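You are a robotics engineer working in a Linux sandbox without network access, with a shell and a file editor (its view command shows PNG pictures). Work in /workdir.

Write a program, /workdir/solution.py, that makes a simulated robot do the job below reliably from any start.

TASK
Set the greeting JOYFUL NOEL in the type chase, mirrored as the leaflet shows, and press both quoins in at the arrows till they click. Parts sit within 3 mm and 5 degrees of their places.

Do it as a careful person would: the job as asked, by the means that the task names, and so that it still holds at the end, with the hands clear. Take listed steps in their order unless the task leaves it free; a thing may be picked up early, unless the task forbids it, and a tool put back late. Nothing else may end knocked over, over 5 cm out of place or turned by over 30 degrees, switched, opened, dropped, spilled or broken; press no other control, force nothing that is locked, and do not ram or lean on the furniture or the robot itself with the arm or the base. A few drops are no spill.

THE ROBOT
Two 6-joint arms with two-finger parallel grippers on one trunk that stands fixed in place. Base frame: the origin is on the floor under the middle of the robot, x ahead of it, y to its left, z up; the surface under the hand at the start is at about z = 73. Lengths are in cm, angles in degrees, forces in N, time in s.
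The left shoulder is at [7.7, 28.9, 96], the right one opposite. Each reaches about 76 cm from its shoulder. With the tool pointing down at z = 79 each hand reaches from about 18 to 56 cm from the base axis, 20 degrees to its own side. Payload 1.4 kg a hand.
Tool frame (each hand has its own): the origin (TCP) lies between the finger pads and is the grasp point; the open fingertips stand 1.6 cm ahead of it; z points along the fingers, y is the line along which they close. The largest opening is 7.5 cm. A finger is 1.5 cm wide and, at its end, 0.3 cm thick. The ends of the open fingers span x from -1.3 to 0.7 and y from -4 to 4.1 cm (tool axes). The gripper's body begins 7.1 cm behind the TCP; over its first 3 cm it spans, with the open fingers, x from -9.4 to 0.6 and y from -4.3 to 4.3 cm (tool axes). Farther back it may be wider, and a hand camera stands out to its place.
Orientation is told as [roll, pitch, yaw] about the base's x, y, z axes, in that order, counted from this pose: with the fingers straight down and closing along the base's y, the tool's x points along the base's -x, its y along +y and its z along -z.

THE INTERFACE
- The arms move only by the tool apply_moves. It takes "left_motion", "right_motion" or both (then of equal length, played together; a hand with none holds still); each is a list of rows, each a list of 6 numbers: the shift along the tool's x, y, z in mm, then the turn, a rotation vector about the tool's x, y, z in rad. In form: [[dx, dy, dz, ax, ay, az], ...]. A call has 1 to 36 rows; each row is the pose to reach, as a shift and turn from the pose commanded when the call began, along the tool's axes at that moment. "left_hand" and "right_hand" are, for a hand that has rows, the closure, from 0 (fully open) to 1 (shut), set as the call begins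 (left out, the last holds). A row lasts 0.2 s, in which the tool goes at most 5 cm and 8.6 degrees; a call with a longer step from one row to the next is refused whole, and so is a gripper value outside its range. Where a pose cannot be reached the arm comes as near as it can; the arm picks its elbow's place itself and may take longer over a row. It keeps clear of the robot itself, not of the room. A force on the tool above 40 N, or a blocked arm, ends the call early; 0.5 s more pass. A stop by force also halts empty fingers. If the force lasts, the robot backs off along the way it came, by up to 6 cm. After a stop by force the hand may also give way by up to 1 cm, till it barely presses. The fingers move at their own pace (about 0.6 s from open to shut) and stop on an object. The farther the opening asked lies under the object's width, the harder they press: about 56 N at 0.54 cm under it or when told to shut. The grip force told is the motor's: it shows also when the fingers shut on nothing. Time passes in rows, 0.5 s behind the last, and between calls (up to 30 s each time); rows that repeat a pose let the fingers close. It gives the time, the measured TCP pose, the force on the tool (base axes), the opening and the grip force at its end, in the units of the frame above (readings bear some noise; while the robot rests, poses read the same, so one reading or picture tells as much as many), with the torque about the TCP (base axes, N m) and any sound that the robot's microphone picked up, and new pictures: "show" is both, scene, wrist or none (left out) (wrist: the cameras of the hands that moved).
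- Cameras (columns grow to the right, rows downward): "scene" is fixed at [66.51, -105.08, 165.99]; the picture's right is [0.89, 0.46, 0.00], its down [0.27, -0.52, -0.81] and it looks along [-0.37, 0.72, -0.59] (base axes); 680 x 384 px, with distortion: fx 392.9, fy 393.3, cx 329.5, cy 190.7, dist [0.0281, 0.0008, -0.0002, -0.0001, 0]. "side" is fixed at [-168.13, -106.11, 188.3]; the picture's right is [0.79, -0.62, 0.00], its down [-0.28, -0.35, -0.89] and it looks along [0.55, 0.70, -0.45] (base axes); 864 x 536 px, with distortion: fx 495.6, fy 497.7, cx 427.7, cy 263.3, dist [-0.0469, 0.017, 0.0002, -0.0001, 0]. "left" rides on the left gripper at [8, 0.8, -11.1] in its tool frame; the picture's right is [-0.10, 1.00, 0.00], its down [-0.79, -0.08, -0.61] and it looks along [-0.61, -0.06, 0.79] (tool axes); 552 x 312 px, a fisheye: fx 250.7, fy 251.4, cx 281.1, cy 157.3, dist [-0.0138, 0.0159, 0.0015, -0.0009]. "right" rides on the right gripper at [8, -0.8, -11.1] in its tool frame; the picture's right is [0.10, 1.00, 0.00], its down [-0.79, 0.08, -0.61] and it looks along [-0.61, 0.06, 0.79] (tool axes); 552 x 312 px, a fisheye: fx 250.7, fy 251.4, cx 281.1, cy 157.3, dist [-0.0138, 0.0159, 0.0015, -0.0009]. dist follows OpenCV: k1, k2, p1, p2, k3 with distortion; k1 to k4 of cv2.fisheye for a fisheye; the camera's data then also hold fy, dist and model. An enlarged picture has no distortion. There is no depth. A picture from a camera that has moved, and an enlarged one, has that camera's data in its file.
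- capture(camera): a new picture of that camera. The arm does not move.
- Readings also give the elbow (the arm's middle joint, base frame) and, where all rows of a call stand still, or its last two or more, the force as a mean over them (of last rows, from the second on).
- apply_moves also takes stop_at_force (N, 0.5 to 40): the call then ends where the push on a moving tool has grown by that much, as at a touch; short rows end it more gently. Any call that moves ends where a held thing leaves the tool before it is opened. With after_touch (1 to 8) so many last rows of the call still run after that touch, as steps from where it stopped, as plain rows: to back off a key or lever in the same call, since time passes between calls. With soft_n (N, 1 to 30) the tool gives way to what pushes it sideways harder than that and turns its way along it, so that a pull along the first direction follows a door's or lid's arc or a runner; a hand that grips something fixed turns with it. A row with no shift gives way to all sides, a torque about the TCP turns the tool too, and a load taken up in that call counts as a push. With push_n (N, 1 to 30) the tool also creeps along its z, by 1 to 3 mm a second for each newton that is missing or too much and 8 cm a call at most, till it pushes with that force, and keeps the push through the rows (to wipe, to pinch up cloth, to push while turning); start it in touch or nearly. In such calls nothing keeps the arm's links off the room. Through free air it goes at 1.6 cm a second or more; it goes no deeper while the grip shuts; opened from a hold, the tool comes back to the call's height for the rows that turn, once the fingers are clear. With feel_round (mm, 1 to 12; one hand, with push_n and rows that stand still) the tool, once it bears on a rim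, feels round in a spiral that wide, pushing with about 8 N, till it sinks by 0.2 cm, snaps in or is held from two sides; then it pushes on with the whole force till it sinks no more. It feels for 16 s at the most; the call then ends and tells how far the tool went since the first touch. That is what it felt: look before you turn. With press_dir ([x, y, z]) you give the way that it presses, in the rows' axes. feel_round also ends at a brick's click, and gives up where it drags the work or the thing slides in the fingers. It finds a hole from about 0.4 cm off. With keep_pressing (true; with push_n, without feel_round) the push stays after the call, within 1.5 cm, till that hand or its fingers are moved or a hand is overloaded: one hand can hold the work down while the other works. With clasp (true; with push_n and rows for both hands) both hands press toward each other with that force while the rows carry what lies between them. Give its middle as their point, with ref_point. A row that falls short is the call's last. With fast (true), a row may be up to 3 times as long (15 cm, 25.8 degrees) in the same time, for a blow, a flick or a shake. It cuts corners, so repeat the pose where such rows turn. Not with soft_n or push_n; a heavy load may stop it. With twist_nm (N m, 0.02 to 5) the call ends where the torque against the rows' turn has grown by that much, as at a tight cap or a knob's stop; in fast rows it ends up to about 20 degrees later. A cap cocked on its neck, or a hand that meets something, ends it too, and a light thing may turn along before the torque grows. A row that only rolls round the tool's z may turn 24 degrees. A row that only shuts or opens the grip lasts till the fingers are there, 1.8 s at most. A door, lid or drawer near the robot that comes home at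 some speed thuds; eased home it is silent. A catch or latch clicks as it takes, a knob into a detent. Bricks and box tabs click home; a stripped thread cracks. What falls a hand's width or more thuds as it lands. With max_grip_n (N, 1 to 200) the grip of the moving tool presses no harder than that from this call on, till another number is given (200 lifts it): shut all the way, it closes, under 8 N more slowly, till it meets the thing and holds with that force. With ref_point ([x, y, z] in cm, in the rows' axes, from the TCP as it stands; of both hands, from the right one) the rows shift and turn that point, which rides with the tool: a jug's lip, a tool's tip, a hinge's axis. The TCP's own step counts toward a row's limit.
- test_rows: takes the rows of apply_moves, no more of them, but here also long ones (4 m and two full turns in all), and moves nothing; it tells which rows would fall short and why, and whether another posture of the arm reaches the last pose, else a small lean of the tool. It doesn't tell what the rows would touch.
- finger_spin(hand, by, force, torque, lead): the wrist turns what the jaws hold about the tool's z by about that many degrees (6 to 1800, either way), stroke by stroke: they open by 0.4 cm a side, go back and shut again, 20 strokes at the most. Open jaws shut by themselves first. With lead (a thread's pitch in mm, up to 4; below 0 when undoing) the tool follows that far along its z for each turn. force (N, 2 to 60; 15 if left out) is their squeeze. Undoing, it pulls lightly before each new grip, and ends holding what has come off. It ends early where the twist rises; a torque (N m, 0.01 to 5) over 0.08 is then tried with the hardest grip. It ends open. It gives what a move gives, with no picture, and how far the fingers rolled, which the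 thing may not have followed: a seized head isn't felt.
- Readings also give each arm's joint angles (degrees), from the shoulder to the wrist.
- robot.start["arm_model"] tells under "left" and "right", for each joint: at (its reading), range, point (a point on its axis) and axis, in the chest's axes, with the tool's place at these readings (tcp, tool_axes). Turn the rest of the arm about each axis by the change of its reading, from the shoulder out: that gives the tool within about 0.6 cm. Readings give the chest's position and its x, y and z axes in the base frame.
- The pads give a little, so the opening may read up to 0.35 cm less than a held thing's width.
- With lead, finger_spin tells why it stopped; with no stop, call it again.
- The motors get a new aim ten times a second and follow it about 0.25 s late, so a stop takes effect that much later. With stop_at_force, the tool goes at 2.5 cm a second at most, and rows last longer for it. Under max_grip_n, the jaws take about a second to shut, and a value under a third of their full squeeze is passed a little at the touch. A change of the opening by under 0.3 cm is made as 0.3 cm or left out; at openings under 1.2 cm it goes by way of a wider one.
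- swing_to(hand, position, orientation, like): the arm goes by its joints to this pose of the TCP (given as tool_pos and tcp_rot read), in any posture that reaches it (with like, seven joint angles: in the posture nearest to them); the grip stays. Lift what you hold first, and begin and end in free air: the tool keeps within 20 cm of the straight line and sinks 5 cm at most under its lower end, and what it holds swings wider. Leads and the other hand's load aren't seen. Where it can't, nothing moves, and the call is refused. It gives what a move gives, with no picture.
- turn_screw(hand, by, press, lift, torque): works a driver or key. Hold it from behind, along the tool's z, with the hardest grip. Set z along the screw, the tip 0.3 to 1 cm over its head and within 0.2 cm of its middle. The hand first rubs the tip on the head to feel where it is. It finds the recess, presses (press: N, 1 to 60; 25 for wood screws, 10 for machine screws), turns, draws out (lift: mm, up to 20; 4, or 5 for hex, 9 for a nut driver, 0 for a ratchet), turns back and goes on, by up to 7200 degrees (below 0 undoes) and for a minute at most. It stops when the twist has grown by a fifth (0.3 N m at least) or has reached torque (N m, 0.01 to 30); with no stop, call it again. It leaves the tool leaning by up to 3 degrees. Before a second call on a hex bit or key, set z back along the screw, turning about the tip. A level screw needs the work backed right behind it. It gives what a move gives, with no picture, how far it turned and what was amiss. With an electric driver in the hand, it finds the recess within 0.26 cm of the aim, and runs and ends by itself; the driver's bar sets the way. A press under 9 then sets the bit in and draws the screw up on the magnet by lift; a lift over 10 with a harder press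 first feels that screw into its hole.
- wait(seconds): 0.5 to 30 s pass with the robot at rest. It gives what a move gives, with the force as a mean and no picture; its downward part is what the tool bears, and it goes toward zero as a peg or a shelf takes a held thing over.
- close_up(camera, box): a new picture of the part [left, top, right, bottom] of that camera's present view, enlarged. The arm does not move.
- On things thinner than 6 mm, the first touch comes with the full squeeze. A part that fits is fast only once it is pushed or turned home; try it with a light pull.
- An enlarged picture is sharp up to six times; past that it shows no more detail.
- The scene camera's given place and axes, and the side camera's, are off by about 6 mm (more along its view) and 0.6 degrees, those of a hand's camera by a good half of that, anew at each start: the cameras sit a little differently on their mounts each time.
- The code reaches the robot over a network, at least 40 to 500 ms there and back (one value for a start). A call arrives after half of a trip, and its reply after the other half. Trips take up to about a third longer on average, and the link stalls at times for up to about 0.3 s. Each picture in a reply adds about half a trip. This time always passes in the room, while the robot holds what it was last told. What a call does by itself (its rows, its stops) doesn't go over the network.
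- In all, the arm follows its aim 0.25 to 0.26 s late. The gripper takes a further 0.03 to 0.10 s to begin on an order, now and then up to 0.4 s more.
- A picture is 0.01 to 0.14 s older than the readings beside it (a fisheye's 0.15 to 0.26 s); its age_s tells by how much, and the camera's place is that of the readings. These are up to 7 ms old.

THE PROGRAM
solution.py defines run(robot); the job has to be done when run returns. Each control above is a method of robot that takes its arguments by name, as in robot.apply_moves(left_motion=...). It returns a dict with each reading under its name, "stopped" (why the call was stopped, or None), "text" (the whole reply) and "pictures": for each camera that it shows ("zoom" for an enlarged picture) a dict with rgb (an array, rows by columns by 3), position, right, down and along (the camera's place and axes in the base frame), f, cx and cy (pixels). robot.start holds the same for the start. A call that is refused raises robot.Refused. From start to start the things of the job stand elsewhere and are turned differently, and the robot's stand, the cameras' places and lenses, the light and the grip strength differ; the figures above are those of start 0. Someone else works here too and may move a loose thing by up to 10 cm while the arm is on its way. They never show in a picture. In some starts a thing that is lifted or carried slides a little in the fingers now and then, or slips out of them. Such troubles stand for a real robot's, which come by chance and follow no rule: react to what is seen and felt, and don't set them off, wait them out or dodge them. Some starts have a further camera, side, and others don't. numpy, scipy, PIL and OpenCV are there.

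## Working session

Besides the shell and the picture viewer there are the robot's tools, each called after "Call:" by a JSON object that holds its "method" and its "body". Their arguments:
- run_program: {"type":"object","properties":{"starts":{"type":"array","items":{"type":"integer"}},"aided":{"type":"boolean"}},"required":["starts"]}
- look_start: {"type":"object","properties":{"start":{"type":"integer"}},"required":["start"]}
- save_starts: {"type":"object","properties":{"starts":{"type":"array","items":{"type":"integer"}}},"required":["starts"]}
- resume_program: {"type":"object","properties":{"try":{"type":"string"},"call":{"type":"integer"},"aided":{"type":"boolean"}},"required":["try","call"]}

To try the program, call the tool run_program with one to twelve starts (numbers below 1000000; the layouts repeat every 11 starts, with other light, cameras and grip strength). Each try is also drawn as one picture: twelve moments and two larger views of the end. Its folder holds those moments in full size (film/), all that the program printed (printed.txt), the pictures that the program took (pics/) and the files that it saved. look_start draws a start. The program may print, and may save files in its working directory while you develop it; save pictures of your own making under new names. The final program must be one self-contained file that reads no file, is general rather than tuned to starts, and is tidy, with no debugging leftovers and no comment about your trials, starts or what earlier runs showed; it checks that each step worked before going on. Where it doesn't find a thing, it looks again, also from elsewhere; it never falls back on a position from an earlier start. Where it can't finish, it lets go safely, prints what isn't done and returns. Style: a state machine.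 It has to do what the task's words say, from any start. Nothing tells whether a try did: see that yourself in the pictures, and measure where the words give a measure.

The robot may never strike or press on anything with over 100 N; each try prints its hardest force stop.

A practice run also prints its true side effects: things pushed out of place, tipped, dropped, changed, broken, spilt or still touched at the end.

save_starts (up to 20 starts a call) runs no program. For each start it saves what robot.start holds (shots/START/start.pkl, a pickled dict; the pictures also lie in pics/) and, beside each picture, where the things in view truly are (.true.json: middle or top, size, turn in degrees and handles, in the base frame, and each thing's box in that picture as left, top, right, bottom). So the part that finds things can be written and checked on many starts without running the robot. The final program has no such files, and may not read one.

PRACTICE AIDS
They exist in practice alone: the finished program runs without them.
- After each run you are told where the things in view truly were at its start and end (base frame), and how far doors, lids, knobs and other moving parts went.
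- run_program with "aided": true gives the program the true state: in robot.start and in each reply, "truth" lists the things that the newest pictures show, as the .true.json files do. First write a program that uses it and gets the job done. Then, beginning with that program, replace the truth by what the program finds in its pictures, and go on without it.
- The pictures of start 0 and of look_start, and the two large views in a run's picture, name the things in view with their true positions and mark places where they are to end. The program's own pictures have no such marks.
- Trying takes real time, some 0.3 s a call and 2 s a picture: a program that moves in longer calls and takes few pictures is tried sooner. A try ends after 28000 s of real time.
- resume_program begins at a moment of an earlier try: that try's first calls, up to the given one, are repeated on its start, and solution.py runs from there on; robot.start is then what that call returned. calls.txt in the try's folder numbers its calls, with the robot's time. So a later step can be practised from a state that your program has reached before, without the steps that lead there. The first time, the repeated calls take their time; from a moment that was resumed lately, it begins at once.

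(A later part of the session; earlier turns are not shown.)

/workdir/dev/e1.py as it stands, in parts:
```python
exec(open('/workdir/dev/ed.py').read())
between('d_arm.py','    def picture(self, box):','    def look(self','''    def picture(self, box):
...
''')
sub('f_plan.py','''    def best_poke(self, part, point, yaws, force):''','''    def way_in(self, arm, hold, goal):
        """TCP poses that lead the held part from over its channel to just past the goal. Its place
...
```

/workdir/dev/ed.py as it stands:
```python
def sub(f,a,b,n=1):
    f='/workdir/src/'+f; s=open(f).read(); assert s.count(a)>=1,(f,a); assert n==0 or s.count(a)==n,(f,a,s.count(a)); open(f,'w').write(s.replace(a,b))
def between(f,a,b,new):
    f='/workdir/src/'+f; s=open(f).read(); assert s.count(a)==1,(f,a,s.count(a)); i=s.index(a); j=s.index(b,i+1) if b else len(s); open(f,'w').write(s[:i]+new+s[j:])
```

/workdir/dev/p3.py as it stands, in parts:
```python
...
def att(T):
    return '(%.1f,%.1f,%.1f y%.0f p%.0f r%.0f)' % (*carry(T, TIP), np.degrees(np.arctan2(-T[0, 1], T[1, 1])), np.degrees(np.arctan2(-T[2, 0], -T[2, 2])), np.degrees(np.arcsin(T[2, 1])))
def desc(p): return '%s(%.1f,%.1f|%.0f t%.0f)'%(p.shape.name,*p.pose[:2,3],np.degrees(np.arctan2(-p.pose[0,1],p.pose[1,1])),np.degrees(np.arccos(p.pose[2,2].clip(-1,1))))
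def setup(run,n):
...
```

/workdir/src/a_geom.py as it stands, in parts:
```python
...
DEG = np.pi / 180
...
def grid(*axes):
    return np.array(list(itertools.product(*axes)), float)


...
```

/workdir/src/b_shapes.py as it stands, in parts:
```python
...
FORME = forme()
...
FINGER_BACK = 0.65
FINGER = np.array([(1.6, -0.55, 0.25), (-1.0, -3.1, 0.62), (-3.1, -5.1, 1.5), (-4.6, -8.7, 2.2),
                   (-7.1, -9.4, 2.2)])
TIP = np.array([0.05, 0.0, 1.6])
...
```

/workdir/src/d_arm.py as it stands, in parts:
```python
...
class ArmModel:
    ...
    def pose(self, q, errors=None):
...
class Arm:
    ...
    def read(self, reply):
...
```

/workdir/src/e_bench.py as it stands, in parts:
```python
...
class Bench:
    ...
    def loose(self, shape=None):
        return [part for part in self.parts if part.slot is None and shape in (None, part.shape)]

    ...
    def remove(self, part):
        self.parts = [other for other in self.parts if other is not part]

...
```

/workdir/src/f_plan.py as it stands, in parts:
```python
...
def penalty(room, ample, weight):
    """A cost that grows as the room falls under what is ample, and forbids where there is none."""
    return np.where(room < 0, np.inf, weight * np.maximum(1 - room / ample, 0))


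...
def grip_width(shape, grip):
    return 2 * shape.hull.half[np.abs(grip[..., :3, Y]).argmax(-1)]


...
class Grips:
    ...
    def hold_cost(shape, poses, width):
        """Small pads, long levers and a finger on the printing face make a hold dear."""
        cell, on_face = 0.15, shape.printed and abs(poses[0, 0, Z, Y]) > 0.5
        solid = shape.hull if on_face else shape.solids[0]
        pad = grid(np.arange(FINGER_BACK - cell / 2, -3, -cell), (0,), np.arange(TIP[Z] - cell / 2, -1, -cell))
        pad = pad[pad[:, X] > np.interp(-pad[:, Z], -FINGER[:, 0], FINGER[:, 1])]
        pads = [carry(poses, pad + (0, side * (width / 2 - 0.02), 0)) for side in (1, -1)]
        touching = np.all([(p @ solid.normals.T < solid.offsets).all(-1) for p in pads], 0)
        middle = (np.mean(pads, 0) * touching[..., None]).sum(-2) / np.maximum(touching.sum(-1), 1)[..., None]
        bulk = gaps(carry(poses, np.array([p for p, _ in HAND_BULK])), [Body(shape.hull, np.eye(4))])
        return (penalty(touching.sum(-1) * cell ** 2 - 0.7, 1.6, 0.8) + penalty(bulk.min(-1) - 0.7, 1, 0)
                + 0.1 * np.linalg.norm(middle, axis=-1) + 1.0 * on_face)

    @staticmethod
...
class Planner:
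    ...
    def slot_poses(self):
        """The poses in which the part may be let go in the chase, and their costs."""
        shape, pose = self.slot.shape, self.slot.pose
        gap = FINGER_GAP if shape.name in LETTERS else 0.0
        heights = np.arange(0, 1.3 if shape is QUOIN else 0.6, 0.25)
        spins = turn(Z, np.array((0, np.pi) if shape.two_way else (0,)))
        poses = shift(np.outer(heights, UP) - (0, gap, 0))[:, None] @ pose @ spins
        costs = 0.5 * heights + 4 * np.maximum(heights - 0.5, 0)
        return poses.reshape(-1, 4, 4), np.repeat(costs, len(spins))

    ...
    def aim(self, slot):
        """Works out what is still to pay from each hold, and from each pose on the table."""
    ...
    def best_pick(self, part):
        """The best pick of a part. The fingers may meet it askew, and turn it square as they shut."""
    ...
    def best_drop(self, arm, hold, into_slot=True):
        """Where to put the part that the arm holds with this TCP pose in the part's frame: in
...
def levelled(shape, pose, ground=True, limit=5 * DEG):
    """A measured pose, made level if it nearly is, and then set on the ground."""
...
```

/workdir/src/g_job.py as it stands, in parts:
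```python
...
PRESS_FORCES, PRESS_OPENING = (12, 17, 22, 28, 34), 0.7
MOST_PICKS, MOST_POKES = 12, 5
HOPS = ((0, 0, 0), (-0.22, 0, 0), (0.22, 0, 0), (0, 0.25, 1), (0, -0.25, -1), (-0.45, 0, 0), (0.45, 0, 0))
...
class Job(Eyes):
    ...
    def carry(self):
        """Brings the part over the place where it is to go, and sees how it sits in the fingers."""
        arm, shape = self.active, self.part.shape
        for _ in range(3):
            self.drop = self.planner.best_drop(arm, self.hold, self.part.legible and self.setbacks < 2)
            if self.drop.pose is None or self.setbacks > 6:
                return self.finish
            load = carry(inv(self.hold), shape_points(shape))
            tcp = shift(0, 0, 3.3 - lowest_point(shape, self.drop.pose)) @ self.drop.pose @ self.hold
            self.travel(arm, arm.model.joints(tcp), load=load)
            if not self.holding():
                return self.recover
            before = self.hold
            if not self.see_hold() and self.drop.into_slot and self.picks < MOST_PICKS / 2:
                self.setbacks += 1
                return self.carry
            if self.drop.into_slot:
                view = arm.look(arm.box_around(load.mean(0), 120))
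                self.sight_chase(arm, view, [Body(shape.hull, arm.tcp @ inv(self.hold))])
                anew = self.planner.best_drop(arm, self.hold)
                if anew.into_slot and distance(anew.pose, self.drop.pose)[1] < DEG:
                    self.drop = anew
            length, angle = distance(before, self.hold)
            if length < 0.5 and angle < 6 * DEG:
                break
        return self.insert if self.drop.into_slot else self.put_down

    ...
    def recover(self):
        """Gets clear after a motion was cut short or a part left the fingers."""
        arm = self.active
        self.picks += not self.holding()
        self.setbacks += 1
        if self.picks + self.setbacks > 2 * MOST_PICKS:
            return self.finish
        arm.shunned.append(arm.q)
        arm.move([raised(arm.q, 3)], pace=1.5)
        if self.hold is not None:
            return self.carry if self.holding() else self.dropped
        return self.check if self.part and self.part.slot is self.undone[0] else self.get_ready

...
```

```bash
cd /workdir; sed -n 95,167p src/a_geom.py
```

```text
def stiffness_of(sigmas):
    return np.diag(1 / np.asarray(sigmas, float) ** 2)


# ---------------------------------------------------------------------------------- kinematics

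UPPER_ARM, FOREARM, FOREARM_BEND, WRIST = 26.4, np.hypot(24.5, 6.0), np.arctan2(6.0, 24.5), 7.38
SHOULDER, FLANGE_TO_TCP = 2.0, np.array([4.4, 0.0, 16.65])
AXES = (Z, Y, Y, Y, X, Z)
LINKS = shift([(SHOULDER, 0, 0), (0, 0, UPPER_ARM), (-6.0, 0, 24.5), (0, 0, WRIST), (0, 0, 0),
               FLANGE_TO_TCP])
JOINT_LOW = np.array([-100, -40, 31, -75, -78, -108]) * DEG
JOINT_HIGH = np.array([100, 105, 150, 78, 78, 108]) * DEG
JOINT_SPRING = np.array([80, 80, 80, 10, 10, 10.0])                    # N m / rad
JOINT_FRICTION = np.array([0.11, 0.4, 0.12, 0.13, 0.12, 0.09]) * DEG   # lag behind the command
DOWNWARD = turn(Y, np.pi)
BODY_FRONT = 11.0
HAND_CORNERS = [(x, y * side, z) for x, y, z in ((10.4, 2.2, -12.1), (-8.7, 6, -4.6), (0.7, 6, -4.6))
                for side in (1, -1)]


def forward(q):
    """The TCP's pose(s) in the frame of the arm's first joint."""
    T = np.eye(4)
    for k, axis in enumerate(AXES):
        T = T @ turn(axis, q[..., k]) @ LINKS[k]
    return T


def inverse(T):
    """Joint angles for TCP pose(s); a pose beyond reach gets a fully stretched elbow."""
    R = T[..., :3, :3]
    wrist = T[..., :3, 3] - R @ FLANGE_TO_TCP
    swing = np.arctan2(wrist[..., 1], wrist[..., 0])
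    c, s, z = np.cos(swing), np.sin(swing), R[..., 2]
    lean = -np.arcsin(np.clip(z[..., 1] * c - z[..., 0] * s, -1, 1))
    pitch = np.arctan2(z[..., 0] * c + z[..., 1] * s, z[..., 2]) % (2 * np.pi)
    out = np.hypot(wrist[..., 0], wrist[..., 1]) - SHOULDER - WRIST * np.sin(pitch)
    rise = wrist[..., 2] - WRIST * np.cos(pitch)
    cosine = (out ** 2 + rise ** 2 - UPPER_ARM ** 2 - FOREARM ** 2) / (2 * UPPER_ARM * FOREARM)
    bend = np.arccos(np.clip(cosine, -1, 1))
    shoulder = np.arctan2(out, rise) - np.arctan2(FOREARM * np.sin(bend),
                                                  UPPER_ARM + FOREARM * np.cos(bend))
    elbow = bend + FOREARM_BEND
    lean_axis = np.stack([np.cos(pitch) * c, np.cos(pitch) * s, -np.sin(pitch)], -1)
    roll = np.arctan2(-(lean_axis * R[..., 1]).sum(-1), (lean_axis * R[..., 0]).sum(-1))
    return np.stack([swing, shoulder, elbow, pitch - shoulder - elbow, lean, roll], -1)


def joint_room(q):
    """How far the arm is from its nearest limit, below zero out of reach. The robot's body is a
    limit too; a centimetre from it counts as four degrees."""
    ahead = carry(forward(q), HAND_CORNERS)[..., X].min(-1) - BODY_FRONT
    return np.minimum(np.minimum(q - JOINT_LOW, JOINT_HIGH - q).min(-1), 4 * DEG * ahead)


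def tool_jacobian(q):
    """The TCP's step in its own frame for each joint's motion."""
    return np.array([to_step(inv(forward(q)) @ forward(q + 1e-4 * e)) / 1e-4 for e in np.eye(6)]).T


def blend(q, doubt, tcp):
    """The joint angles that best fit both these rough ones and a reading of the TCP's pose."""
    J = tool_jacobian(q)
    weighted = J.T @ stiffness_of([0.01] * 3 + [0.05 * DEG] * 3)
    return q + np.linalg.solve(weighted @ J + np.eye(6) / doubt ** 2, weighted @ to_step(inv(forward(q)) @ tcp))


def tool_attitude(yaw, pitch):
    """Fingers down, pitched so that they point away from the camera's side, then yawed."""
    return turn(Z, yaw) @ turn(Y, -np.asarray(pitch)) @ DOWNWARD
```

```bash
cd /workdir; cat > /tmp/t.py <<'E'
import sys; sys.argv=['x']
__name__='lib'
exec(open('/workdir/dev/p3.py').read())
def measures(shape,poses,width):
    cell, on_face = 0.15, shape.printed and abs(poses[Z, Y]) > 0.5
    solid = shape.hull if on_face else shape.solids[0]
    pad = grid(np.arange(FINGER_BACK - cell / 2, -3, -cell), (0,), np.arange(TIP[Z] - cell / 2, -1, -cell))
    pad = pad[pad[:, X] > np.interp(-pad[:, Z], -FINGER[:, 0], FINGER[:, 1])]
    pads = [carry(poses, pad + (0, side * (width / 2 - 0.02), 0)) for side in (1, -1)]
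    touching = np.all([(p @ solid.normals.T < solid.offsets).all(-1) for p in pads], 0)
    mid=np.mean(pads,0)
    up=[(np.all([((p+d) @ solid.normals.T < solid.offsets).all(-1) for p in pads],0)).sum()*cell**2 for d in (-poses[:3,Z]*0.4,)]
    m=mid[touching].mean(0)
    closing=np.abs(poses[:3,Y])>.5
    rim=(solid.half-np.abs(m-solid.middle))[~closing].min()
    return 'area %.2f back.4 %.2f rim %.2f'%(touching.sum()*cell**2,up[0],rim)
for run,n in (('037_start220009',57),('037_start121000',54),('037_start154003',27)):
  j,slot=setup(run,n); P=j.planner
  for slot in FORME[FORME.index(slot) if 0 else [s is slot for s in FORME].index(True):]:
    P.aim(slot)
    for k in range(6):
        pk=min([P.best_pick(p) for p in j.bench.loose(slot.shape)],key=lambda p:p.cost); part=pk.part
        j.bench.remove(part); d=P.best_drop(pk.arm,pk.hold); j.bench.parts.append(part)
        print(desc(part),'w%.1f'%grip_width(part.shape,pk.hold),att(part.pose@pk.hold),measures(part.shape,pk.hold,grip_width(part.shape,pk.hold)),'slot' if d.into_slot else '')
        if d.into_slot: break
        part.pose=levelled(part.shape,d.pose,True,15*DEG)
    part.pose=slot.pose; part.slot=slot
E
python /tmp/t.py
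```

```text
quoin(10.4,-9.1|156 t90) w3.8 (10.0,-9.0,0.9 y-24 p45 r0) area 0.92 back.4 0.54 rim 0.46 
quoin(-21.5,-4.0|-45 t0) w1.6 (-21.5,-4.0,1.0 y45 p30 r0) area 0.72 back.4 0.25 rim 0.35 slot
rule(7.7,20.2|-22 t1) w1.2 (7.7,20.0,1.3 y68 p40 r-1) area 1.26 back.4 0.72 rim 0.40 slot
star(-15.6,22.6|-154 t26) w2.6 (-15.5,22.7,0.6 y-60 p23 r23) area 2.21 back.4 1.40 rim 0.59 slot
L(-10.7,3.6|68 t1) w2.6 (-11.4,3.9,0.7 y-22 p4 r-0) area 2.32 back.4 1.48 rim 0.60 
L(-21.5,-4.0|120 t0) w2.6 (-21.4,-3.9,-0.2 y-150 p15 r0) area 2.21 back.4 1.42 rim 0.60 slot
E(-14.4,9.4|-166 t1) w2.6 (-14.5,10.1,0.7 y-76 p20 r1) area 1.98 back.4 1.24 rim 0.56 slot
O(13.3,-26.0|-166 t0) w3.8 (13.5,-26.0,1.2 y14 p40 r-0) area 1.30 back.4 0.77 rim 0.42 slot
N(-1.2,17.4|30 t2) w2.6 (-1.5,18.0,0.6 y-60 p28 r-0) area 2.25 back.4 1.55 rim 0.63 slot
star(-12.2,-35.0|-110 t91) w3.8 (-12.2,-35.0,0.2 y70 p51 r3) area 3.01 back.4 2.07 rim 0.62 
star(-21.5,-4.0|-45 t0) w2.6 (-21.6,-4.1,-0.2 y45 p10 r0) area 2.21 back.4 1.40 rim 0.59 slot
quoin(13.1,-17.0|-3 t90) w3.8 (13.3,-17.0,1.0 y-3 p45 r1) area 0.79 back.4 0.27 rim 0.38 
quoin(-21.5,-12.0|105 t90) w3.8 (-21.6,-11.6,-0.0 y105 p-35 r0) area 0.92 back.4 0.43 rim 0.43 slot
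quoin(3.5,-20.5|-128 t90) w3.8 (3.2,-20.8,0.7 y52 p50 r1) area 1.03 back.4 0.49 rim 0.47 slot
rule(2.2,31.3|68 t0) w1.2 (2.0,31.4,1.0 y-22 p50 r-0) area 1.55 back.4 1.03 rim 0.44 slot
star(-12.3,1.5|-138 t1) w2.6 (-12.4,1.6,0.5 y-48 p21 r-0) area 2.18 back.4 1.44 rim 0.61 slot
L(11.2,23.5|4 t1) w3.8 (11.4,23.5,0.9 y4 p36 r0) area 1.28 back.4 0.74 rim 0.42 slot
E(-10.7,7.1|120 t1) w3.8 (-11.1,7.7,0.8 y-60 p10 r-1) area 1.67 back.4 0.90 rim 0.52 slot
O(10.7,8.7|-172 t1) w3.8 (10.9,8.7,1.2 y8 p45 r1) area 1.40 back.4 0.81 rim 0.42 slot
N(-15.7,15.2|-81 t22) w2.6 (-16.2,15.1,0.2 y8 p27 r-3) area 2.32 back.4 1.48 rim 0.60 slot
star(9.4,-15.2|-121 t0) w2.6 (8.9,-14.9,0.8 y-31 p30 r-0) area 2.25 back.4 1.55 rim 0.63 slot
quoin(10.7,-26.9|159 t90) w3.8 (10.4,-26.8,0.8 y-21 p50 r1) area 1.03 back.4 0.49 rim 0.47 slot
L(3.7,-30.7|104 t3) w2.6 (3.1,-30.9,1.0 y14 p17 r-1) area 1.98 back.4 1.24 rim 0.56 
L(-26.0,-4.0|165 t0) w2.6 (-26.0,-3.9,-0.3 y-105 p20 r0) area 2.18 back.4 1.44 rim 0.61 slot
U(11.5,-5.9|38 t1) w3.8 (11.8,-5.7,1.1 y38 p50 r1) area 1.87 back.4 1.28 rim 0.50 
U(-26.0,-4.0|120 t0) w2.6 (-25.4,-3.7,-0.1 y-150 p20 r0) area 1.98 back.4 1.24 rim 0.56 slot
F(-6.1,-28.0|-71 t0) w2.6 (-6.4,-28.1,1.2 y19 p45 r0) area 1.60 back.4 1.15 rim 0.50 slot
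Y(-11.8,8.3|-9 t0) w2.6 (-11.9,7.6,0.9 y81 p40 r-0) area 1.93 back.4 1.28 rim 0.63 slot
O(-12.6,-28.1|-132 t5) w2.6 (-13.1,-27.6,0.9 y-42 p36 r5) area 1.82 back.4 1.19 rim 0.57 slot
J(-7.8,20.4|-82 t2) w2.6 (-8.5,20.3,1.1 y8 p34 r1) area 1.82 back.4 1.19 rim 0.57 slot
quoin(11.3,-16.6|-124 t89) w3.8 (11.4,-16.5,1.1 y56 p49 r-1) area 1.06 back.4 0.56 rim 0.35 
quoin(-21.5,-28.0|120 t90) w3.8 (-21.7,-27.6,0.0 y120 p-30 r0) area 0.90 back.4 0.40 rim 0.41 slotTraceback (most recent call last):
  File "/tmp/t.py", line 22, in <module>
    pk=min([P.best_pick(p) for p in j.bench.loose(slot.shape)],key=lambda p:p.cost); part=pk.part
ValueError: min() iterable argument is empty
```

```bash
cd /workdir; cat > /tmp/e.py <<'E'
exec(open('/workdir/dev/ed.py').read())
sub('f_plan.py','''        costs = 0.5 * heights + 4 * np.maximum(heights - 0.5, 0)
''','''        costs = 0.5 * heights + np.clip(4 * (heights - 0.5), 0, 1.2)
''')
sub('f_plan.py','''        return (penalty(touching.sum(-1) * cell ** 2 - 0.7, 1.6, 0.8) + penalty(bulk.min(-1) - 0.7, 1, 0)
                + 0.1 * np.linalg.norm(middle, axis=-1) + 1.0 * on_face)
''','''        spare = touching.sum(-1) * cell ** 2 - 0.7
        return (penalty(spare, 1.6, 0.8) + penalty(spare, 0.2, 0.7) + penalty(bulk.min(-1) - 0.7, 1, 0)
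                + 0.1 * np.linalg.norm(middle, axis=-1) + 1.0 * on_face)
''')
E
python /tmp/e.py; python dev/p3.py 037_start220009 57
```

```text
   left (3.6,-7.8,3.5 y-0 p55 r0) z3.05 slot 2.43 hold 0.47
   left (3.3,-7.8,3.6 y-0 p60 r0) z3.05 slot 2.36 hold 0.61
   left (3.6,-7.8,3.5 y-0 p50 r0) z3.05 slot 2.51 hold 0.52
   right (2.8,-7.8,3.3 y-0 p25 r0) z3.05 slot 1.90 hold 0.58
   right (3.8,-7.8,3.5 y-0 p30 r0) z3.05 slot 1.82 hold 0.66
   right (3.7,-7.8,3.5 y-0 p35 r0) z3.05 slot 1.91 hold 0.65
   right (3.7,-7.8,3.5 y-0 p40 r0) z3.05 slot 2.02 hold 0.61
   right (3.7,-7.8,3.5 y-0 p45 r0) z3.05 slot 2.15 hold 0.55
   right (3.6,-7.8,3.5 y-0 p50 r0) z3.05 slot 2.29 hold 0.52
   right (3.6,-7.8,3.5 y-0 p55 r0) z3.05 slot 2.43 hold 0.47
   right (3.3,-7.8,3.6 y-0 p60 r0) z3.05 slot 2.36 hold 0.61
quoin(10.4,-9.1|156 t90) r 5.9 w3.8 (10.0,-9.0,0.9 y-24 p45 r0) -> (-21.5,-4.0,0.7 y135 p-40 r0) z0.38
quoin(-21.5,-4.0|-45 t0) r 3.5 w1.6 (-22.1,-4.6,0.6 y45 p25 r0) -> (2.8,-7.8,3.3 y-0 p25 r0) z3.05
```

```bash
cd /workdir; cat > /tmp/e.py <<'E'
exec(open('/workdir/dev/ed.py').read())
sub('g_job.py','MOST_PICKS, MOST_POKES = 12, 5','MOST_PICKS, MOST_POKES = 24, 5')
sub('g_job.py','self.picks < MOST_PICKS / 2','self.picks < MOST_PICKS / 4')
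sub('g_job.py','self.picks + self.setbacks > 2 * MOST_PICKS','self.picks + self.setbacks > 1.5 * MOST_PICKS')
E
python /tmp/e.py; cat dev/shim.py; echo ------; cat /tmp/r.py; ls /tmp/*.py; ls runs | grep "03[0-3]"; python dev/sum.py 032; python dev/sum.py 033
```

```text
# ---- development: restore the state of an earlier try (RESUME = run, picture, slots done, first state)
def run(robot):
    robot.start = dict(robot.start, **robot.wait(seconds=0.5))
    robot.start['pictures'] = {n: robot.capture(camera=n)['pictures'][n] for n in ('left', 'right')}
    job = Job(robot)
    D = pickle.load(open('/workdir/runs/' + RESUME[0] + '/log.pkl', 'rb'))
    e = [e for e in D['log'] if e['kind'] == 'pic' and e['n'] == RESUME[1]][0]
    SH = {'rule': RULE, 'quoin': QUOIN, **LETTERS}
    for a in job.arms:
        d = D['arms'][a.name]
        a.model.base, a.model.errors, a.mount, a.read_mount = d['base'], d['errors'], d['mount'], d['read_mount']
        a.model.sights = [Sight(*s) for s in d['sights']][:25]
        if a.name == e['arm']: job.active = a
    job.unready, job.tour, job.undone = [], [], FORME[RESUME[2]:]
    for name, pose, c, placed in e['parts']:
        p = Part(SH[name], pose, c); job.bench.parts.append(p)
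        if placed:
            p.slot = min(FORME, key=lambda s: np.linalg.norm((s.pose - pose)[:3, 3]))
            if p.slot is job.undone[0]: job.part, job.slot = p, p.slot; job.planner.aim(p.slot)
    def begin():
        for a in job.arms: a.anchor()
        return getattr(job, RESUME[3])
    job.begin = begin
    if len(RESUME) > 4: del job.undone[RESUME[4]:]
    job.run()
------
RESUME = ('034_start50054', 63, 6, 'check', 1); OFF = 0.4
/tmp/e.py
/tmp/e1.py
/tmp/e2.py
/tmp/e3.py
/tmp/e4.py
/tmp/e5.py
/tmp/e6.py
/tmp/e7.py
/tmp/e8.py
/tmp/e9.py
/tmp/r.py
/tmp/t.py
030_start1101
031_start1101
032_start1101
033_start1101
034_start30032
032_start1101 12 picks; real 519 s, 41 pictures, 1 | chk |y|8.7 z-0.2..1.1 lean1.9 | interrupted: test RECOVER#1:U LOST#1:U SEARCH#1['U'] interrupted: test RECOVER#5:U interrupted: test RECOVER#12:Y interrupted: test RECOVER#20:J LOST#20:J SEARCH#20['J'] interrupted: test RECOVER#27:quoin LOST#27:quoin SEARCH#27['quoin'] q(1,2) interrupted: test RECOVER#35:rule LOST#35:rule SEARCH#35['rule'] LOST#37:rule FINISH#41:rule
033_start1101 10 picks; real 548 s, 49 pictures, 1 | chk |y|0.1 z0.1..0.3 lean0.4 | LOST#4:U SEARCH#4['U'] U:7hops#16 U:7hops#18 LOST#27:F SEARCH#27['F'] LOST#35:F SEARCH#35['F'] held#43:F s13(3,-6,-1) F:2hops#48 FINISH#49:F
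```

```bash
cd /workdir; sed -n 200,520p src/c_vision.py
```

```text
def track(view, shape, guess, bodies=(), doubt=LOOSE_DOUBT):
    """Fits a part that is within about a centimetre of the guess."""
    best = fit_part(view, shape, guess, bodies, 0.3, doubt)
    for offset in grid((0, -0.6, 0.6), (0, -0.6, 0.6), (0,)):
        if best.score < 0.7:
            start = view.eye @ shift(offset) @ inv(view.eye) @ guess
            fit = fit_part(view, shape, start, bodies, 0.6, doubt)
            best = max(best, fit, key=lambda f: f.score)
    return best


def held_evidence(view, shape, pose):
    """Centimetres of edge that the picture shows where the pose has them, less those that it
    lacks and those that it shows across the part's plain faces."""
    marks, scale = edge_marks(view, shape, pose, ()), scale_at(view, pose)
    if len(marks.points) < 12:
        return -np.inf
    tolerance = max(1, 0.035 * scale)
    offsets, contrast = find_edges(view, marks._replace(inked=marks.inked & False), int(3 * tolerance), False)
    support = (np.minimum(contrast / 0.025, 1) / (1 + (offsets / tolerance) ** 4)).max(1)
    worth = np.where(marks.inked, 0.6 * (support - 0.4), np.where(marks.outline, support - 0.5, support - 0.3))
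    plain, solid = np.zeros(view.grey.shape, np.uint8), shape.solids[0]
    eye = carry(inv(pose), view.eye[:3, 3])
    for normal, offset in zip(solid.normals, solid.offsets):
        if normal @ eye > offset and not (shape.printed and normal[Z] > 0.9):
            face = carry(pose, solid.corners[np.abs(solid.corners @ normal - offset) < 1e-3])
            corners = cv2.convexHull(np.int32(view.pixels(face).round()))
            cv2.fillConvexPoly(plain, corners, 1)
            cv2.polylines(plain, [corners], True, 0, int(5 * tolerance))
    stray = np.argwhere(view.edges * plain)[:, ::-1]
    rays = np.c_[(stray - view.centre) / view.focal, np.ones(len(stray))] * view.focal / scale
    return (5 * worth.sum() - view.shows(carry(view.eye, 1.1 * rays)).sum()) / scale


def fit_held(view, shape, seat):
    """Fits the part between the fingers, where it may have slid or swung from its seat. The
    view's eye and the poses are in the TCP's frame."""
    def attempt(guess):
        fit = fit_pose(view, shape, guess, search_radii(view, guess, 0.25), (), HELD_DOUBT)
        return fit._replace(score=held_evidence(view, shape, fit.pose))

    def belief(fit):
        length, angle = distance(seat, fit.pose)
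        return fit.score - min(4 * length + 10 * angle, 5)

    smooth = cv2.GaussianBlur(15 * np.sqrt(view.colour + 20), (0, 0), 1.5)
    view.edges = cv2.Canny(np.uint8(smooth), 10, 18, L2gradient=True) > 0
    steps = grid((0, -0.5, 0.5), (0, -0.5, 0.5), np.array((0, -1, 1, -2, 2)) * 0.4 / shape.half[Y])
    best = max((attempt(shift(x, 0, z) @ turn(Y, swing) @ seat) for x, z, swing in steps), key=belief)
    ray = unit(best.pose[:3, 3] - view.eye[:3, 3])
    return max((attempt(shift(k * ray) @ best.pose) for k in (0, -0.2, 0.2, -0.45, 0.45)), key=belief)


def over_chase(points):
    return (np.abs(points[..., :2]) < CHASE_HALF).all(-1)


def ground_height(points):
    over_slab = (np.abs(points[..., :2] - SLAB.middle[:2]) < SLAB.half[:2]).all(-1)
    return np.where(over_chase(points), CHASE_FLOOR, np.where(over_slab, 0.0, TABLE_TOP))


def lowest_point(shape, poses):
    return carry(poses, shape.corners)[..., Z].min(-1)


def attitudes(rests, yaw_step=10):
    """A thing on each of these faces in every direction, level or leaning."""
    leans = [np.eye(4)] + [turn(Z, a) @ turn(X, 21 * DEG) @ turn(Z, -a)
                           for a in np.arange(0, 360, 60) * DEG]
    yaws = turn(Z, np.arange(0, 360, yaw_step) * DEG)
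    return np.concatenate([lean @ yaws @ rest for lean in leans for rest in rests])


UPRIGHT, ON_SIDES, ON_ENDS = np.eye(4), turn(Y, [90 * DEG, -90 * DEG]), turn(X, [90 * DEG, -90 * DEG])
FACE_DOWN = turn(Y, np.pi)
BLOCK_ATTITUDES = attitudes([UPRIGHT, *ON_SIDES, *ON_ENDS])
QUOIN_ATTITUDES = attitudes([UPRIGHT, ON_SIDES[0], ON_ENDS[0], FACE_DOWN])


def seated(view, shape, poses, anchor, pixel):
    """The attitudes, each set on the ground with the shape's anchor point on the pixel's ray."""
    ground = np.where(lean_of(poses) < DEG, ground_height(view.point_at(pixel, 1.2)), TABLE_TOP)
    arm = carry(poses, anchor)
    height = ground - lowest_point(shape, poses) + arm[:, Z]
    return shift(view.point_at(pixel, height) - arm) @ poses


def distinct_best(poses, scores, count):
    """The best poses, leaving out those that are turned nearly like a better one."""
    chosen, scores = [], scores.copy()
    while len(chosen) < count and scores.max(initial=-np.inf) > -np.inf:
        chosen.append(poses[scores.argmax()])
        alike = (poses[:, :3, :3] * chosen[-1][:3, :3]).sum((1, 2)) > 1 + 2 * np.cos(25 * DEG)
        scores[alike] = -np.inf
    return chosen


def lean_of(pose):
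    """How far a thing is from lying level on one of its faces."""
    return np.arccos(np.clip(np.abs(pose[..., Z, :3]).max(-1), 0, 1))


def shortlist(poses, scores, count):
    """The best level and the best leaning poses among those that score nearly best."""
    level, near = lean_of(poses) < DEG, scores > scores.max(initial=-np.inf) - 0.3
    return [pose for kind in (level & near, ~level & near)
            for pose in distinct_best(poses[kind], scores[kind], count)]


def ink_scores(view, shape, poses, every):
    within, without = [sample(view.ink, view.pixels(carry(poses, spots[::every]))) / INK_LEVEL - 0.5
                       for spots in (shape.ink_spots, shape.bare_spots)]
    return within.clip(0, 1).mean(1) - without.clip(0, 1).mean(1)


def letter_guesses(view, blob):
    ranked = []
    for shape in LETTERS.values():
        poses = seated(view, shape, BLOCK_ATTITUDES, shape.ink_middle, blob.mean(0))
        to_eye = view.eye[:3, 3] - carry(poses, shape.ink_middle)
        facing = (to_eye * poses[:, :3, Z]).sum(1)
        area = shape.ink_area * facing * view.focal ** 2 / (-to_eye @ view.eye[:3, Z]) ** 3
        misfit = np.abs(np.log(np.maximum(area, 1) / len(blob)))
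        keep = (facing > 0.22 * np.linalg.norm(to_eye, axis=1)) & (misfit < 0.6)
        if keep.any():
            scores = ink_scores(view, shape, poses[keep], 2) - 0.3 * misfit[keep]
            ranked.append((scores.max(), shape, shortlist(poses[keep], scores, 2)))
    ranked.sort(key=lambda entry: -entry[0])
    return [(shape, pose @ turn(Z, spin))
            for score, shape, poses in ranked[:3] if score > max(0.3, ranked[0][0] - 0.15)
            for pose in poses for spin in np.arange(0, 360, 72 if shape.name == "star" else 360) * DEG]


def rule_guesses(view, blob):
    points = view.point_at(blob, 2.0)[:, :2]
    points -= points.mean(0)
    way = np.linalg.eigh(points.T @ points)[1][:, 1]
    if np.ptp(points @ way) < 6:
        return []
    yaws = np.arctan2(-way[X], way[Y]) + np.array([-1.5, 0, 1.5]) * DEG
    yaw, slope, roll = grid(yaws, np.array([0, -5, 5]) * DEG, np.array([0, -25, 25, -90, 90]) * DEG).T
    choice = turn(Z, yaw) @ turn(X, slope) @ turn(Y, roll)
    poses = np.concatenate([seated(view, RULE, choice, RULE.ink_middle + (0, y, 0), blob.mean(0))
                            for y in np.arange(-6, 6.1, 0.25)])
    poses = poses[faces(view, poses)]
    return [(RULE, pose) for pose in shortlist(poses, ink_scores(view, RULE, poses, 1), 2)
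            ] if len(poses) else []


def quoin_guesses(view, blob):
    """Poses in which the quoin's outline would reach as far to every side as the patch does."""
    angles = np.arange(0, 360, 15) * DEG
    ways = np.array([np.cos(angles), np.sin(angles)])
    poses = seated(view, QUOIN, QUOIN_ATTITUDES, np.zeros(3), blob.mean(0))
    misfit = (view.pixels(carry(poses, QUOIN.corners)) @ ways).max(1) - (blob @ ways).max(0)
    offset = misfit @ ways.T * 2 / len(angles)
    scores = -6 * np.abs(misfit - offset @ ways).mean(1) / np.sqrt(len(blob))
    middles = view.point_at(view.pixels(poses[:, :3, 3]) - offset, poses[:, Z, 3])
    poses = frame(poses[:, :3, :3], middles)
    return [(QUOIN, pose) for pose in shortlist(poses, scores, 7) if scores.max() > -0.6]


def patches(view, mask):
    """The mask's patches that lie on the bench, near enough to be made out."""
    _, labels, stats, middles = cv2.connectedComponentsWithStats(np.uint8(mask))
    for label in np.flatnonzero(stats[1:, cv2.CC_STAT_AREA] > 8) + 1:
        point = view.point_at(middles[label], 2.0)
        scale = view.focal / np.linalg.norm(point - view.eye[:3, 3])
        area = stats[label, cv2.CC_STAT_AREA] / scale ** 2
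        on_bench = (np.abs(point - TABLE.middle) < TABLE.half)[:2].all()
        if on_bench and scale > 8 and area < 60 and view.shows(point[None], [Body(LEAFLET, LEAFLET_POSE)])[0]:
            pixels = np.argwhere(labels == label)[:, ::-1].astype(float)
            rim = cv2.convexHull(np.float32(pixels))[:, 0]
            rim = view.point_at(rim + 3 * unit(rim - middles[label]), 2.0)
            yield Patch(point, pixels, area, view.shows(rim).all())


def dotted_lines(specks):
    """The pixels of each group of specks, as the rule's diamonds look where its line is too faint."""
    groups = fclusterdata([speck.point for speck in specks], 4.8, "distance") if len(specks) > 2 else []
    return [np.concatenate([speck.pixels for speck, own in zip(specks, groups) if own == group])
            for group, count in Counter(groups).items() if count > 2]


def credit(fit):
    """A fit's score, where a level part is believed sooner than a leaning one."""
    return fit.score * (1 if lean_of(fit.pose) < 6 * DEG else 0.93)


def best_fit(view, guesses, bodies=()):
    """The best of the guesses' fits; a middling one is tried again tilted to every side."""
    fits = [fit_part(view, shape, pose, bodies, doubt=LEVEL_DOUBT if lean_of(pose) < DEG else LOOSE_DOUBT)
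            for shape, pose in guesses]
    leaders = {fit.shape: fit for fit in sorted(fits, key=credit)}
    for fit in leaders.values():
        fits.append(fit_part(view, fit.shape, fit.pose, bodies, 0.25))
    if 0.12 < max(fit.score for fit in fits) < 0.8:
        for fit in leaders.values():
            pivot = shift(fit.shape.ink_middle if fit.shape.printed else np.zeros(3))
            tilts = [turn(axis, angle * DEG) for axis in (X, Y) for angle in (-24, -12, 12, 24)]
            fits += [fit_part(view, fit.shape, fit.pose @ pivot @ tilt @ inv(pivot), bodies, 0.3)
                     for tilt in tilts[4 * (fit.shape is RULE):]]
    return max(fits, key=credit)


def find_parts(view, wanted=lambda point: True):
    """The best fit for every patch of ink or brass that lies at a wanted place."""
    ink, brass = [[patch for patch in patches(view, mask) if wanted(patch.point)]
                  for mask in (view.ink > INK_LEVEL, view.brass > BRASS_LEVEL)]
    choices = [rule_guesses(view, patch.pixels) or patch.whole and letter_guesses(view, patch.pixels)
               for patch in ink if patch.area > 0.5 and len(patch.pixels) > 60]
    choices += [rule_guesses(view, line) for line in dotted_lines([patch for patch in ink if patch.area < 1.3])]
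    choices += [quoin_guesses(view, patch.pixels) for patch in brass if patch.area > 2.5 and patch.whole]
    fits = [best_fit(view, guesses) for guesses in choices if guesses]
    return [fit for fit in fits if fit.score > GOOD_FIT and exposure(view, fit.shape, fit.pose, ()) > 0]


def find_blank(view, shape, middle, bodies):
    """The best fit near the middle, by edges alone, of a part whose printing face is hidden."""
    light = np.log(view.colour + 10)
    down, right = np.gradient(light, axis=(0, 1))
    tensor = cv2.GaussianBlur(np.stack([right ** 2, 2 * right * down, down ** 2], -1).mean(2), (0, 0), 2.0)
    places = grid(*[np.arange(-9, 9.1, 0.5)] * 2, (0,)) + middle
    places[:, Z] = ground_height(places)
    places = places[(gaps(places + UP, bodies) > 1) & view.shows(places + UP)]
    yaws = turn(Z, np.arange(0, 2 * np.pi, 0.33 / shape.half[Y]))
    ranked = []
    for pose in np.concatenate([yaws @ rest for rest in (FACE_DOWN, ON_SIDES[0], ON_ENDS[0])]):
        pose = shift(0, 0, -lowest_point(shape.hull, pose)) @ pose
        marks = edge_marks(view, shape, shift(middle) @ pose, (), 7)
        if len(places) and len(marks.points) > 8 and not faces(view, shift(middle) @ pose):
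            u, v = marks.normals.T
            around = sample(tensor, view.pixels(carry(pose, marks.points) + places[:, None]))
            across, along = ((around * np.c_[a * a, a * b, b * b]).sum(-1) for a, b in ((u, v), (-v, u)))
            scores = ((across - along) / (across + along + 0.01 ** 2)).mean(1)
            ranked.append((scores.max(), shift(places[scores.argmax()]) @ pose))
    ranked.sort(key=lambda entry: -entry[0])
    fits = [fit_part(view, shape, pose, bodies) for _, pose in ranked[:16]]
    return max((fit for fit in fits if fit.in_view > 0.8), key=credit, default=None)


def fit_chase(view, guess, bodies=(), radii=(9, 6, 4, 3)):
    return fit_pose(view, CHASE, guess, radii, bodies, doubt=(3, 3, 3, 0.2, 0.2, 0.2))


def catch_chase(view, guess, bodies=(), spread=6 * DEG):
    """Fits the chase in a view whose camera may be turned by the spread from where it is thought."""
    marks = edge_marks(view, CHASE_BLOCK, guess, bodies, spacing=10)
    if marks.outline.sum() < 20:
        return Fit(CHASE, guess, 0.0, np.zeros((6, 6)), 0.0)
    points, normals = carry(guess, marks.points[marks.outline]), marks.normals[marks.outline]
    angles = np.linspace(-spread, spread, 19)
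    turns = view.eye @ frame(Rotation.from_rotvec(grid(angles, angles, angles[::3])).as_matrix())
    turns = turns @ inv(view.eye)
    pixels = view.pixels(carry(turns, points))
    light = cv2.GaussianBlur(np.log(view.grey + 8), (0, 0), 2)
    step = sample(light, pixels + 7 * normals) - sample(light, pixels - 7 * normals)
    guess = turns[np.clip(step, -0.3, 0.8).sum(1).argmax()] @ guess
    rough = fit_pose(view, CHASE_BLOCK, guess, (18, 12, 8, 5), bodies, (1, 1, 1, 0.05, 0.05, 0.05), True)
    return max((fit_chase(view, pose, bodies) for pose in (rough.pose, guess)), key=lambda f: f.score)


def arrows_show(view, chase):
    middles = carry(chase, np.c_[np.mean(ARROWS, axis=1), [CHASE_TOP] * 2])
    beside = carry(chase, np.c_[np.mean(ARROWS, axis=1) * (0.5, 1), [CHASE_TOP] * 2])
    blue = view.colour[..., 2] + 4
    warmth = np.log((view.colour[..., 0] + 4) / blue)
    return (sample(warmth, view.pixels(middles)) - sample(warmth, view.pixels(beside))).max() > 0.4


def search_chase(view):
    """Looks for a dark frame of the chase's size anywhere on the bench; None if there is none."""
    cell, light = 0.5, np.log(view.grey + 8)
    xs, ys = np.arange(-40, 30, cell), np.arange(-50, 50, cell)
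    plane = np.stack(np.meshgrid(xs, ys, [CHASE_TOP / 2], indexing="ij"), -1)[:, :, 0]
    shown = view.shows(plane.reshape(-1, 3)).reshape(plane.shape[:2])
    if not shown.any():
        return None
    plan = sample(light, view.pixels(plane))
    plan = np.float32(np.clip(plan - np.median(plan[shown]), -0.8, 0.1) + 0.35) * shown
    inner, outer = [cv2.boxFilter(plan, -1, tuple(np.int32(2 * half[::-1] / cell) | 1), normalize=False)
                    for half in (CHASE_HALF, CHASE_HALF + 2.5)]
    likeness, fits = outer - 2 * inner, []
    for _ in range(3):
        i, j = np.unravel_index(likeness.argmax(), likeness.shape)
        likeness[np.hypot(*np.moveaxis(plane[..., :2] - (xs[i], ys[j]), -1, 0)) < 5] = -np.inf
        fits += [catch_chase(view, shift(xs[i], ys[j], 0) @ turn(Z, yaw * DEG)) for yaw in (0, -10, 10)]
    best = max(fits, key=lambda fit: fit.score * min(fit.in_view, 0.5))
    return best if best.score > 0.55 and arrows_show(view, best.pose) else None


def fingertip(view, tip, root):
    """The pixel at which the dark finger that runs from root to about tip ends."""
    (u, v), root = tip.astype(int), tuple(root.clip(0, view.size - 1).astype(int)[::-1])
    behind = np.quantile(view.grey[max(v - 90, 0):max(v - 55, 1), max(u - 50, 0):u + 50], 0.1)
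    labels = cv2.connectedComponents(np.uint8(view.grey < (behind + view.grey[root]) / 2))[1]
    finger = np.argwhere(labels == labels[root])[:, ::-1]
    top = finger[np.abs(finger[:, 0] - u) < 80, 1].min(initial=v + 90)
    end = finger[(np.abs(finger[:, 0] - u) < 80) & (finger[:, 1] <= top + 3), 0]
    return (end.mean() if len(end) else 0.0), top - 0.5


def locate_camera(view, opening):
    """The camera's true pose on the hand, from a view whose eye is in the TCP's frame; None
    where the fingertips don't show clearly."""
    tips = np.array([(FINGER_BACK, side * (opening / 2 + 0.18), TIP[Z]) for side in (1, -1)])
    roots = tips + [(0, 0.3, -3.5), (0, -0.3, -3.5)] - (0.6, 0, 0)
    found = [fingertip(view, *pixels) for pixels in zip(view.pixels(tips), view.pixels(roots))]
    doubt, step = np.r_[[0.5] * 3, [0.4 * DEG] * 3], np.zeros(6)

    def misses(step):
        return (view.pixels(carry(view.eye @ inv(view.eye @ from_step(step)), tips)) - found).ravel()

    for _ in range(3):
        J = np.array([(misses(step + 1e-4 * e) - misses(step)) / 1e-4 for e in np.eye(6)]).T
        step -= np.linalg.solve(J.T @ J + stiffness_of(doubt), J.T @ misses(step) + step / doubt ** 2)
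    plausible = np.abs(misses(step)).max() < 2 and np.abs(step / doubt).max() < 3.5
    return view.eye @ from_step(step) if plausible else None
```

```bash
cd /workdir; tail -42 runs/032_start1101/trace.txt | cut -c1-200; ls runs/032_start1101; ls dev
```

```text
   learn #33 r s0.80 v0.40 [-0.2   0.56  0.44 -0.07 -0.04  0.07] -> [-0.23  0.49  0.46 -0.06 -0.03  0.06]
   track #33 quoin s0.67 v0.79 [0.07 2.09 1.46 0.72 0.09 0.18]
   track #33 quoin s0.69 v0.79 [ -0.59   4.42   2.05 -22.77   0.27   0.46]
   CHECK quoin [0.   2.35 1.39 2.23 0.36] lean 2.3
PRESS t617 #33 
   SOUND ['heard: snap']
CHECK t633 #33 
ACCEPT t633 #33 
INSPECT t633 #33 rule(3.18,28.98,0.99|26 t1) 0.56
TAKE t648 #34 rule(3.08,29.07,1.13|26 t1) left 2.0 (3.0,29.2,1.4 y-64 p40 r1) open 3.4
   track #35 rule s0.93 v0.85 [ 0.22  1.17  1.4  -0.13  0.5   0.61]
   grip 0.00 -> 1.10 58.2
CARRY t661 #35 
   *** let go rule(3.62,14.95,5.26|13 t1)
   grip 2.30 -> 2.30 0.0
   grip 0.00 -> 0.00 44.5
   interrupted: test
RECOVER t666 #35 
DROPPED t667 #35 
LOST t667 #35 rule(3.64,14.87,8.12|13 t1) 0.88
SEARCH t667 #35 ['rule']
INSPECT t672 #36 rule(6.67,15.63,0.36|18 t33) 0.32
LOST t695 #37 rule(6.67,15.63,0.36|18 t33) 0.04
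SEARCH t695 #37 []
TAKE t695 #37 rule(4.01,15.05,2.55|15 t20) left 2.7 (4.0,15.3,2.7 y-66 p50 r-18) open 4.6 SKEW
   track #38 rule s0.77 v0.84 [-0.66 -2.13  0.46 -0.21 -0.28  0.03]
   grip 0.00 -> 1.10 58.3
CARRY t712 #38 
   held #39 rule s5.1 [ 1.07 -0.26  1.94 -0.1   3.2   0.05]
   learn #40 l s0.79 v0.29 [-0.2  -0.29  0.15 -0.13  0.08  0.11] -> [-0.02 -0.25 -0.01 -0.1   0.05  0.07]
INSERT t718 #40 rule(0.00,0.00,1.80|-0 t0) (0.0,0.4,2.1 y-90 p43 r-0) cost 0.4
   way 5 (0.0,0.8,3.9 y-90 p40 r-0)
   settle 4 [ 0.97 -0.69  3.41 -0.02 -0.07 -0.21] droop [-0.12 -0.19  0.62 -0.79 -0.07 -0.32]
   slide [-0.88  0.87  3.81  0.11 -0.05  0.25] part z 1.68
   grip 1.70 -> 1.70 0.0
CHECK t730 #40 
   learn #41 l s0.72 v0.49 [ 0.27 -0.39  0.11  0.12 -0.28  0.05] -> [ 0.21 -0.26  0.05  0.12 -0.25  0.07]
   track #41 rule s0.99 v0.81 [ 0.27 -0.91  0.79  0.05 -1.89  0.11]
   CHECK rule [ 0.   -0.9   1.13  0.05 -1.89] lean 1.9
ACCEPT t735 #41 
FINISH t735 #41 
END real 519 s, 41 pictures, 186 moves
calls.txt
film
film.png
log.pkl
pics
printed.txt
solution.py
trace.txt
b1.py
base.py
c1.pkl
c1.py
c2.py
c3.pkl
c3.py
c4.py
c5.py
c6.py
e1.py
e2.py
e20.py
e3.py
e4.py
ed.py
ev.py
ev2.pkl
ev2.py
fr1.py
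g1.pkl
g1.py
g2.py
h1.py
h2.py
h3.pkl
h3.py
h4.py
inject.py
inject2.py
inject3.py
ins.py
kin.py
l1.py
lib.py
load.py
m.png
m1.png
m2.png
mk.sh
mont.py
mv.py
p1.out
p1.py
p2.old
p2.out
p2.py
p2a.out
p3.py
pr.py
pr2.py
q1.py
r1.py
r2.py
r3.py
r4.py
r5.py
r6.py
r7.py
s1.py
seg.py
shim.py
show.py
sum.py
t1.py
t2.py
t3.py
t4.py
t5.py
t6.py
v1.py
v2.py
vis0.py
w1.py
w2.py
x1.py
x2.py
z.py
```

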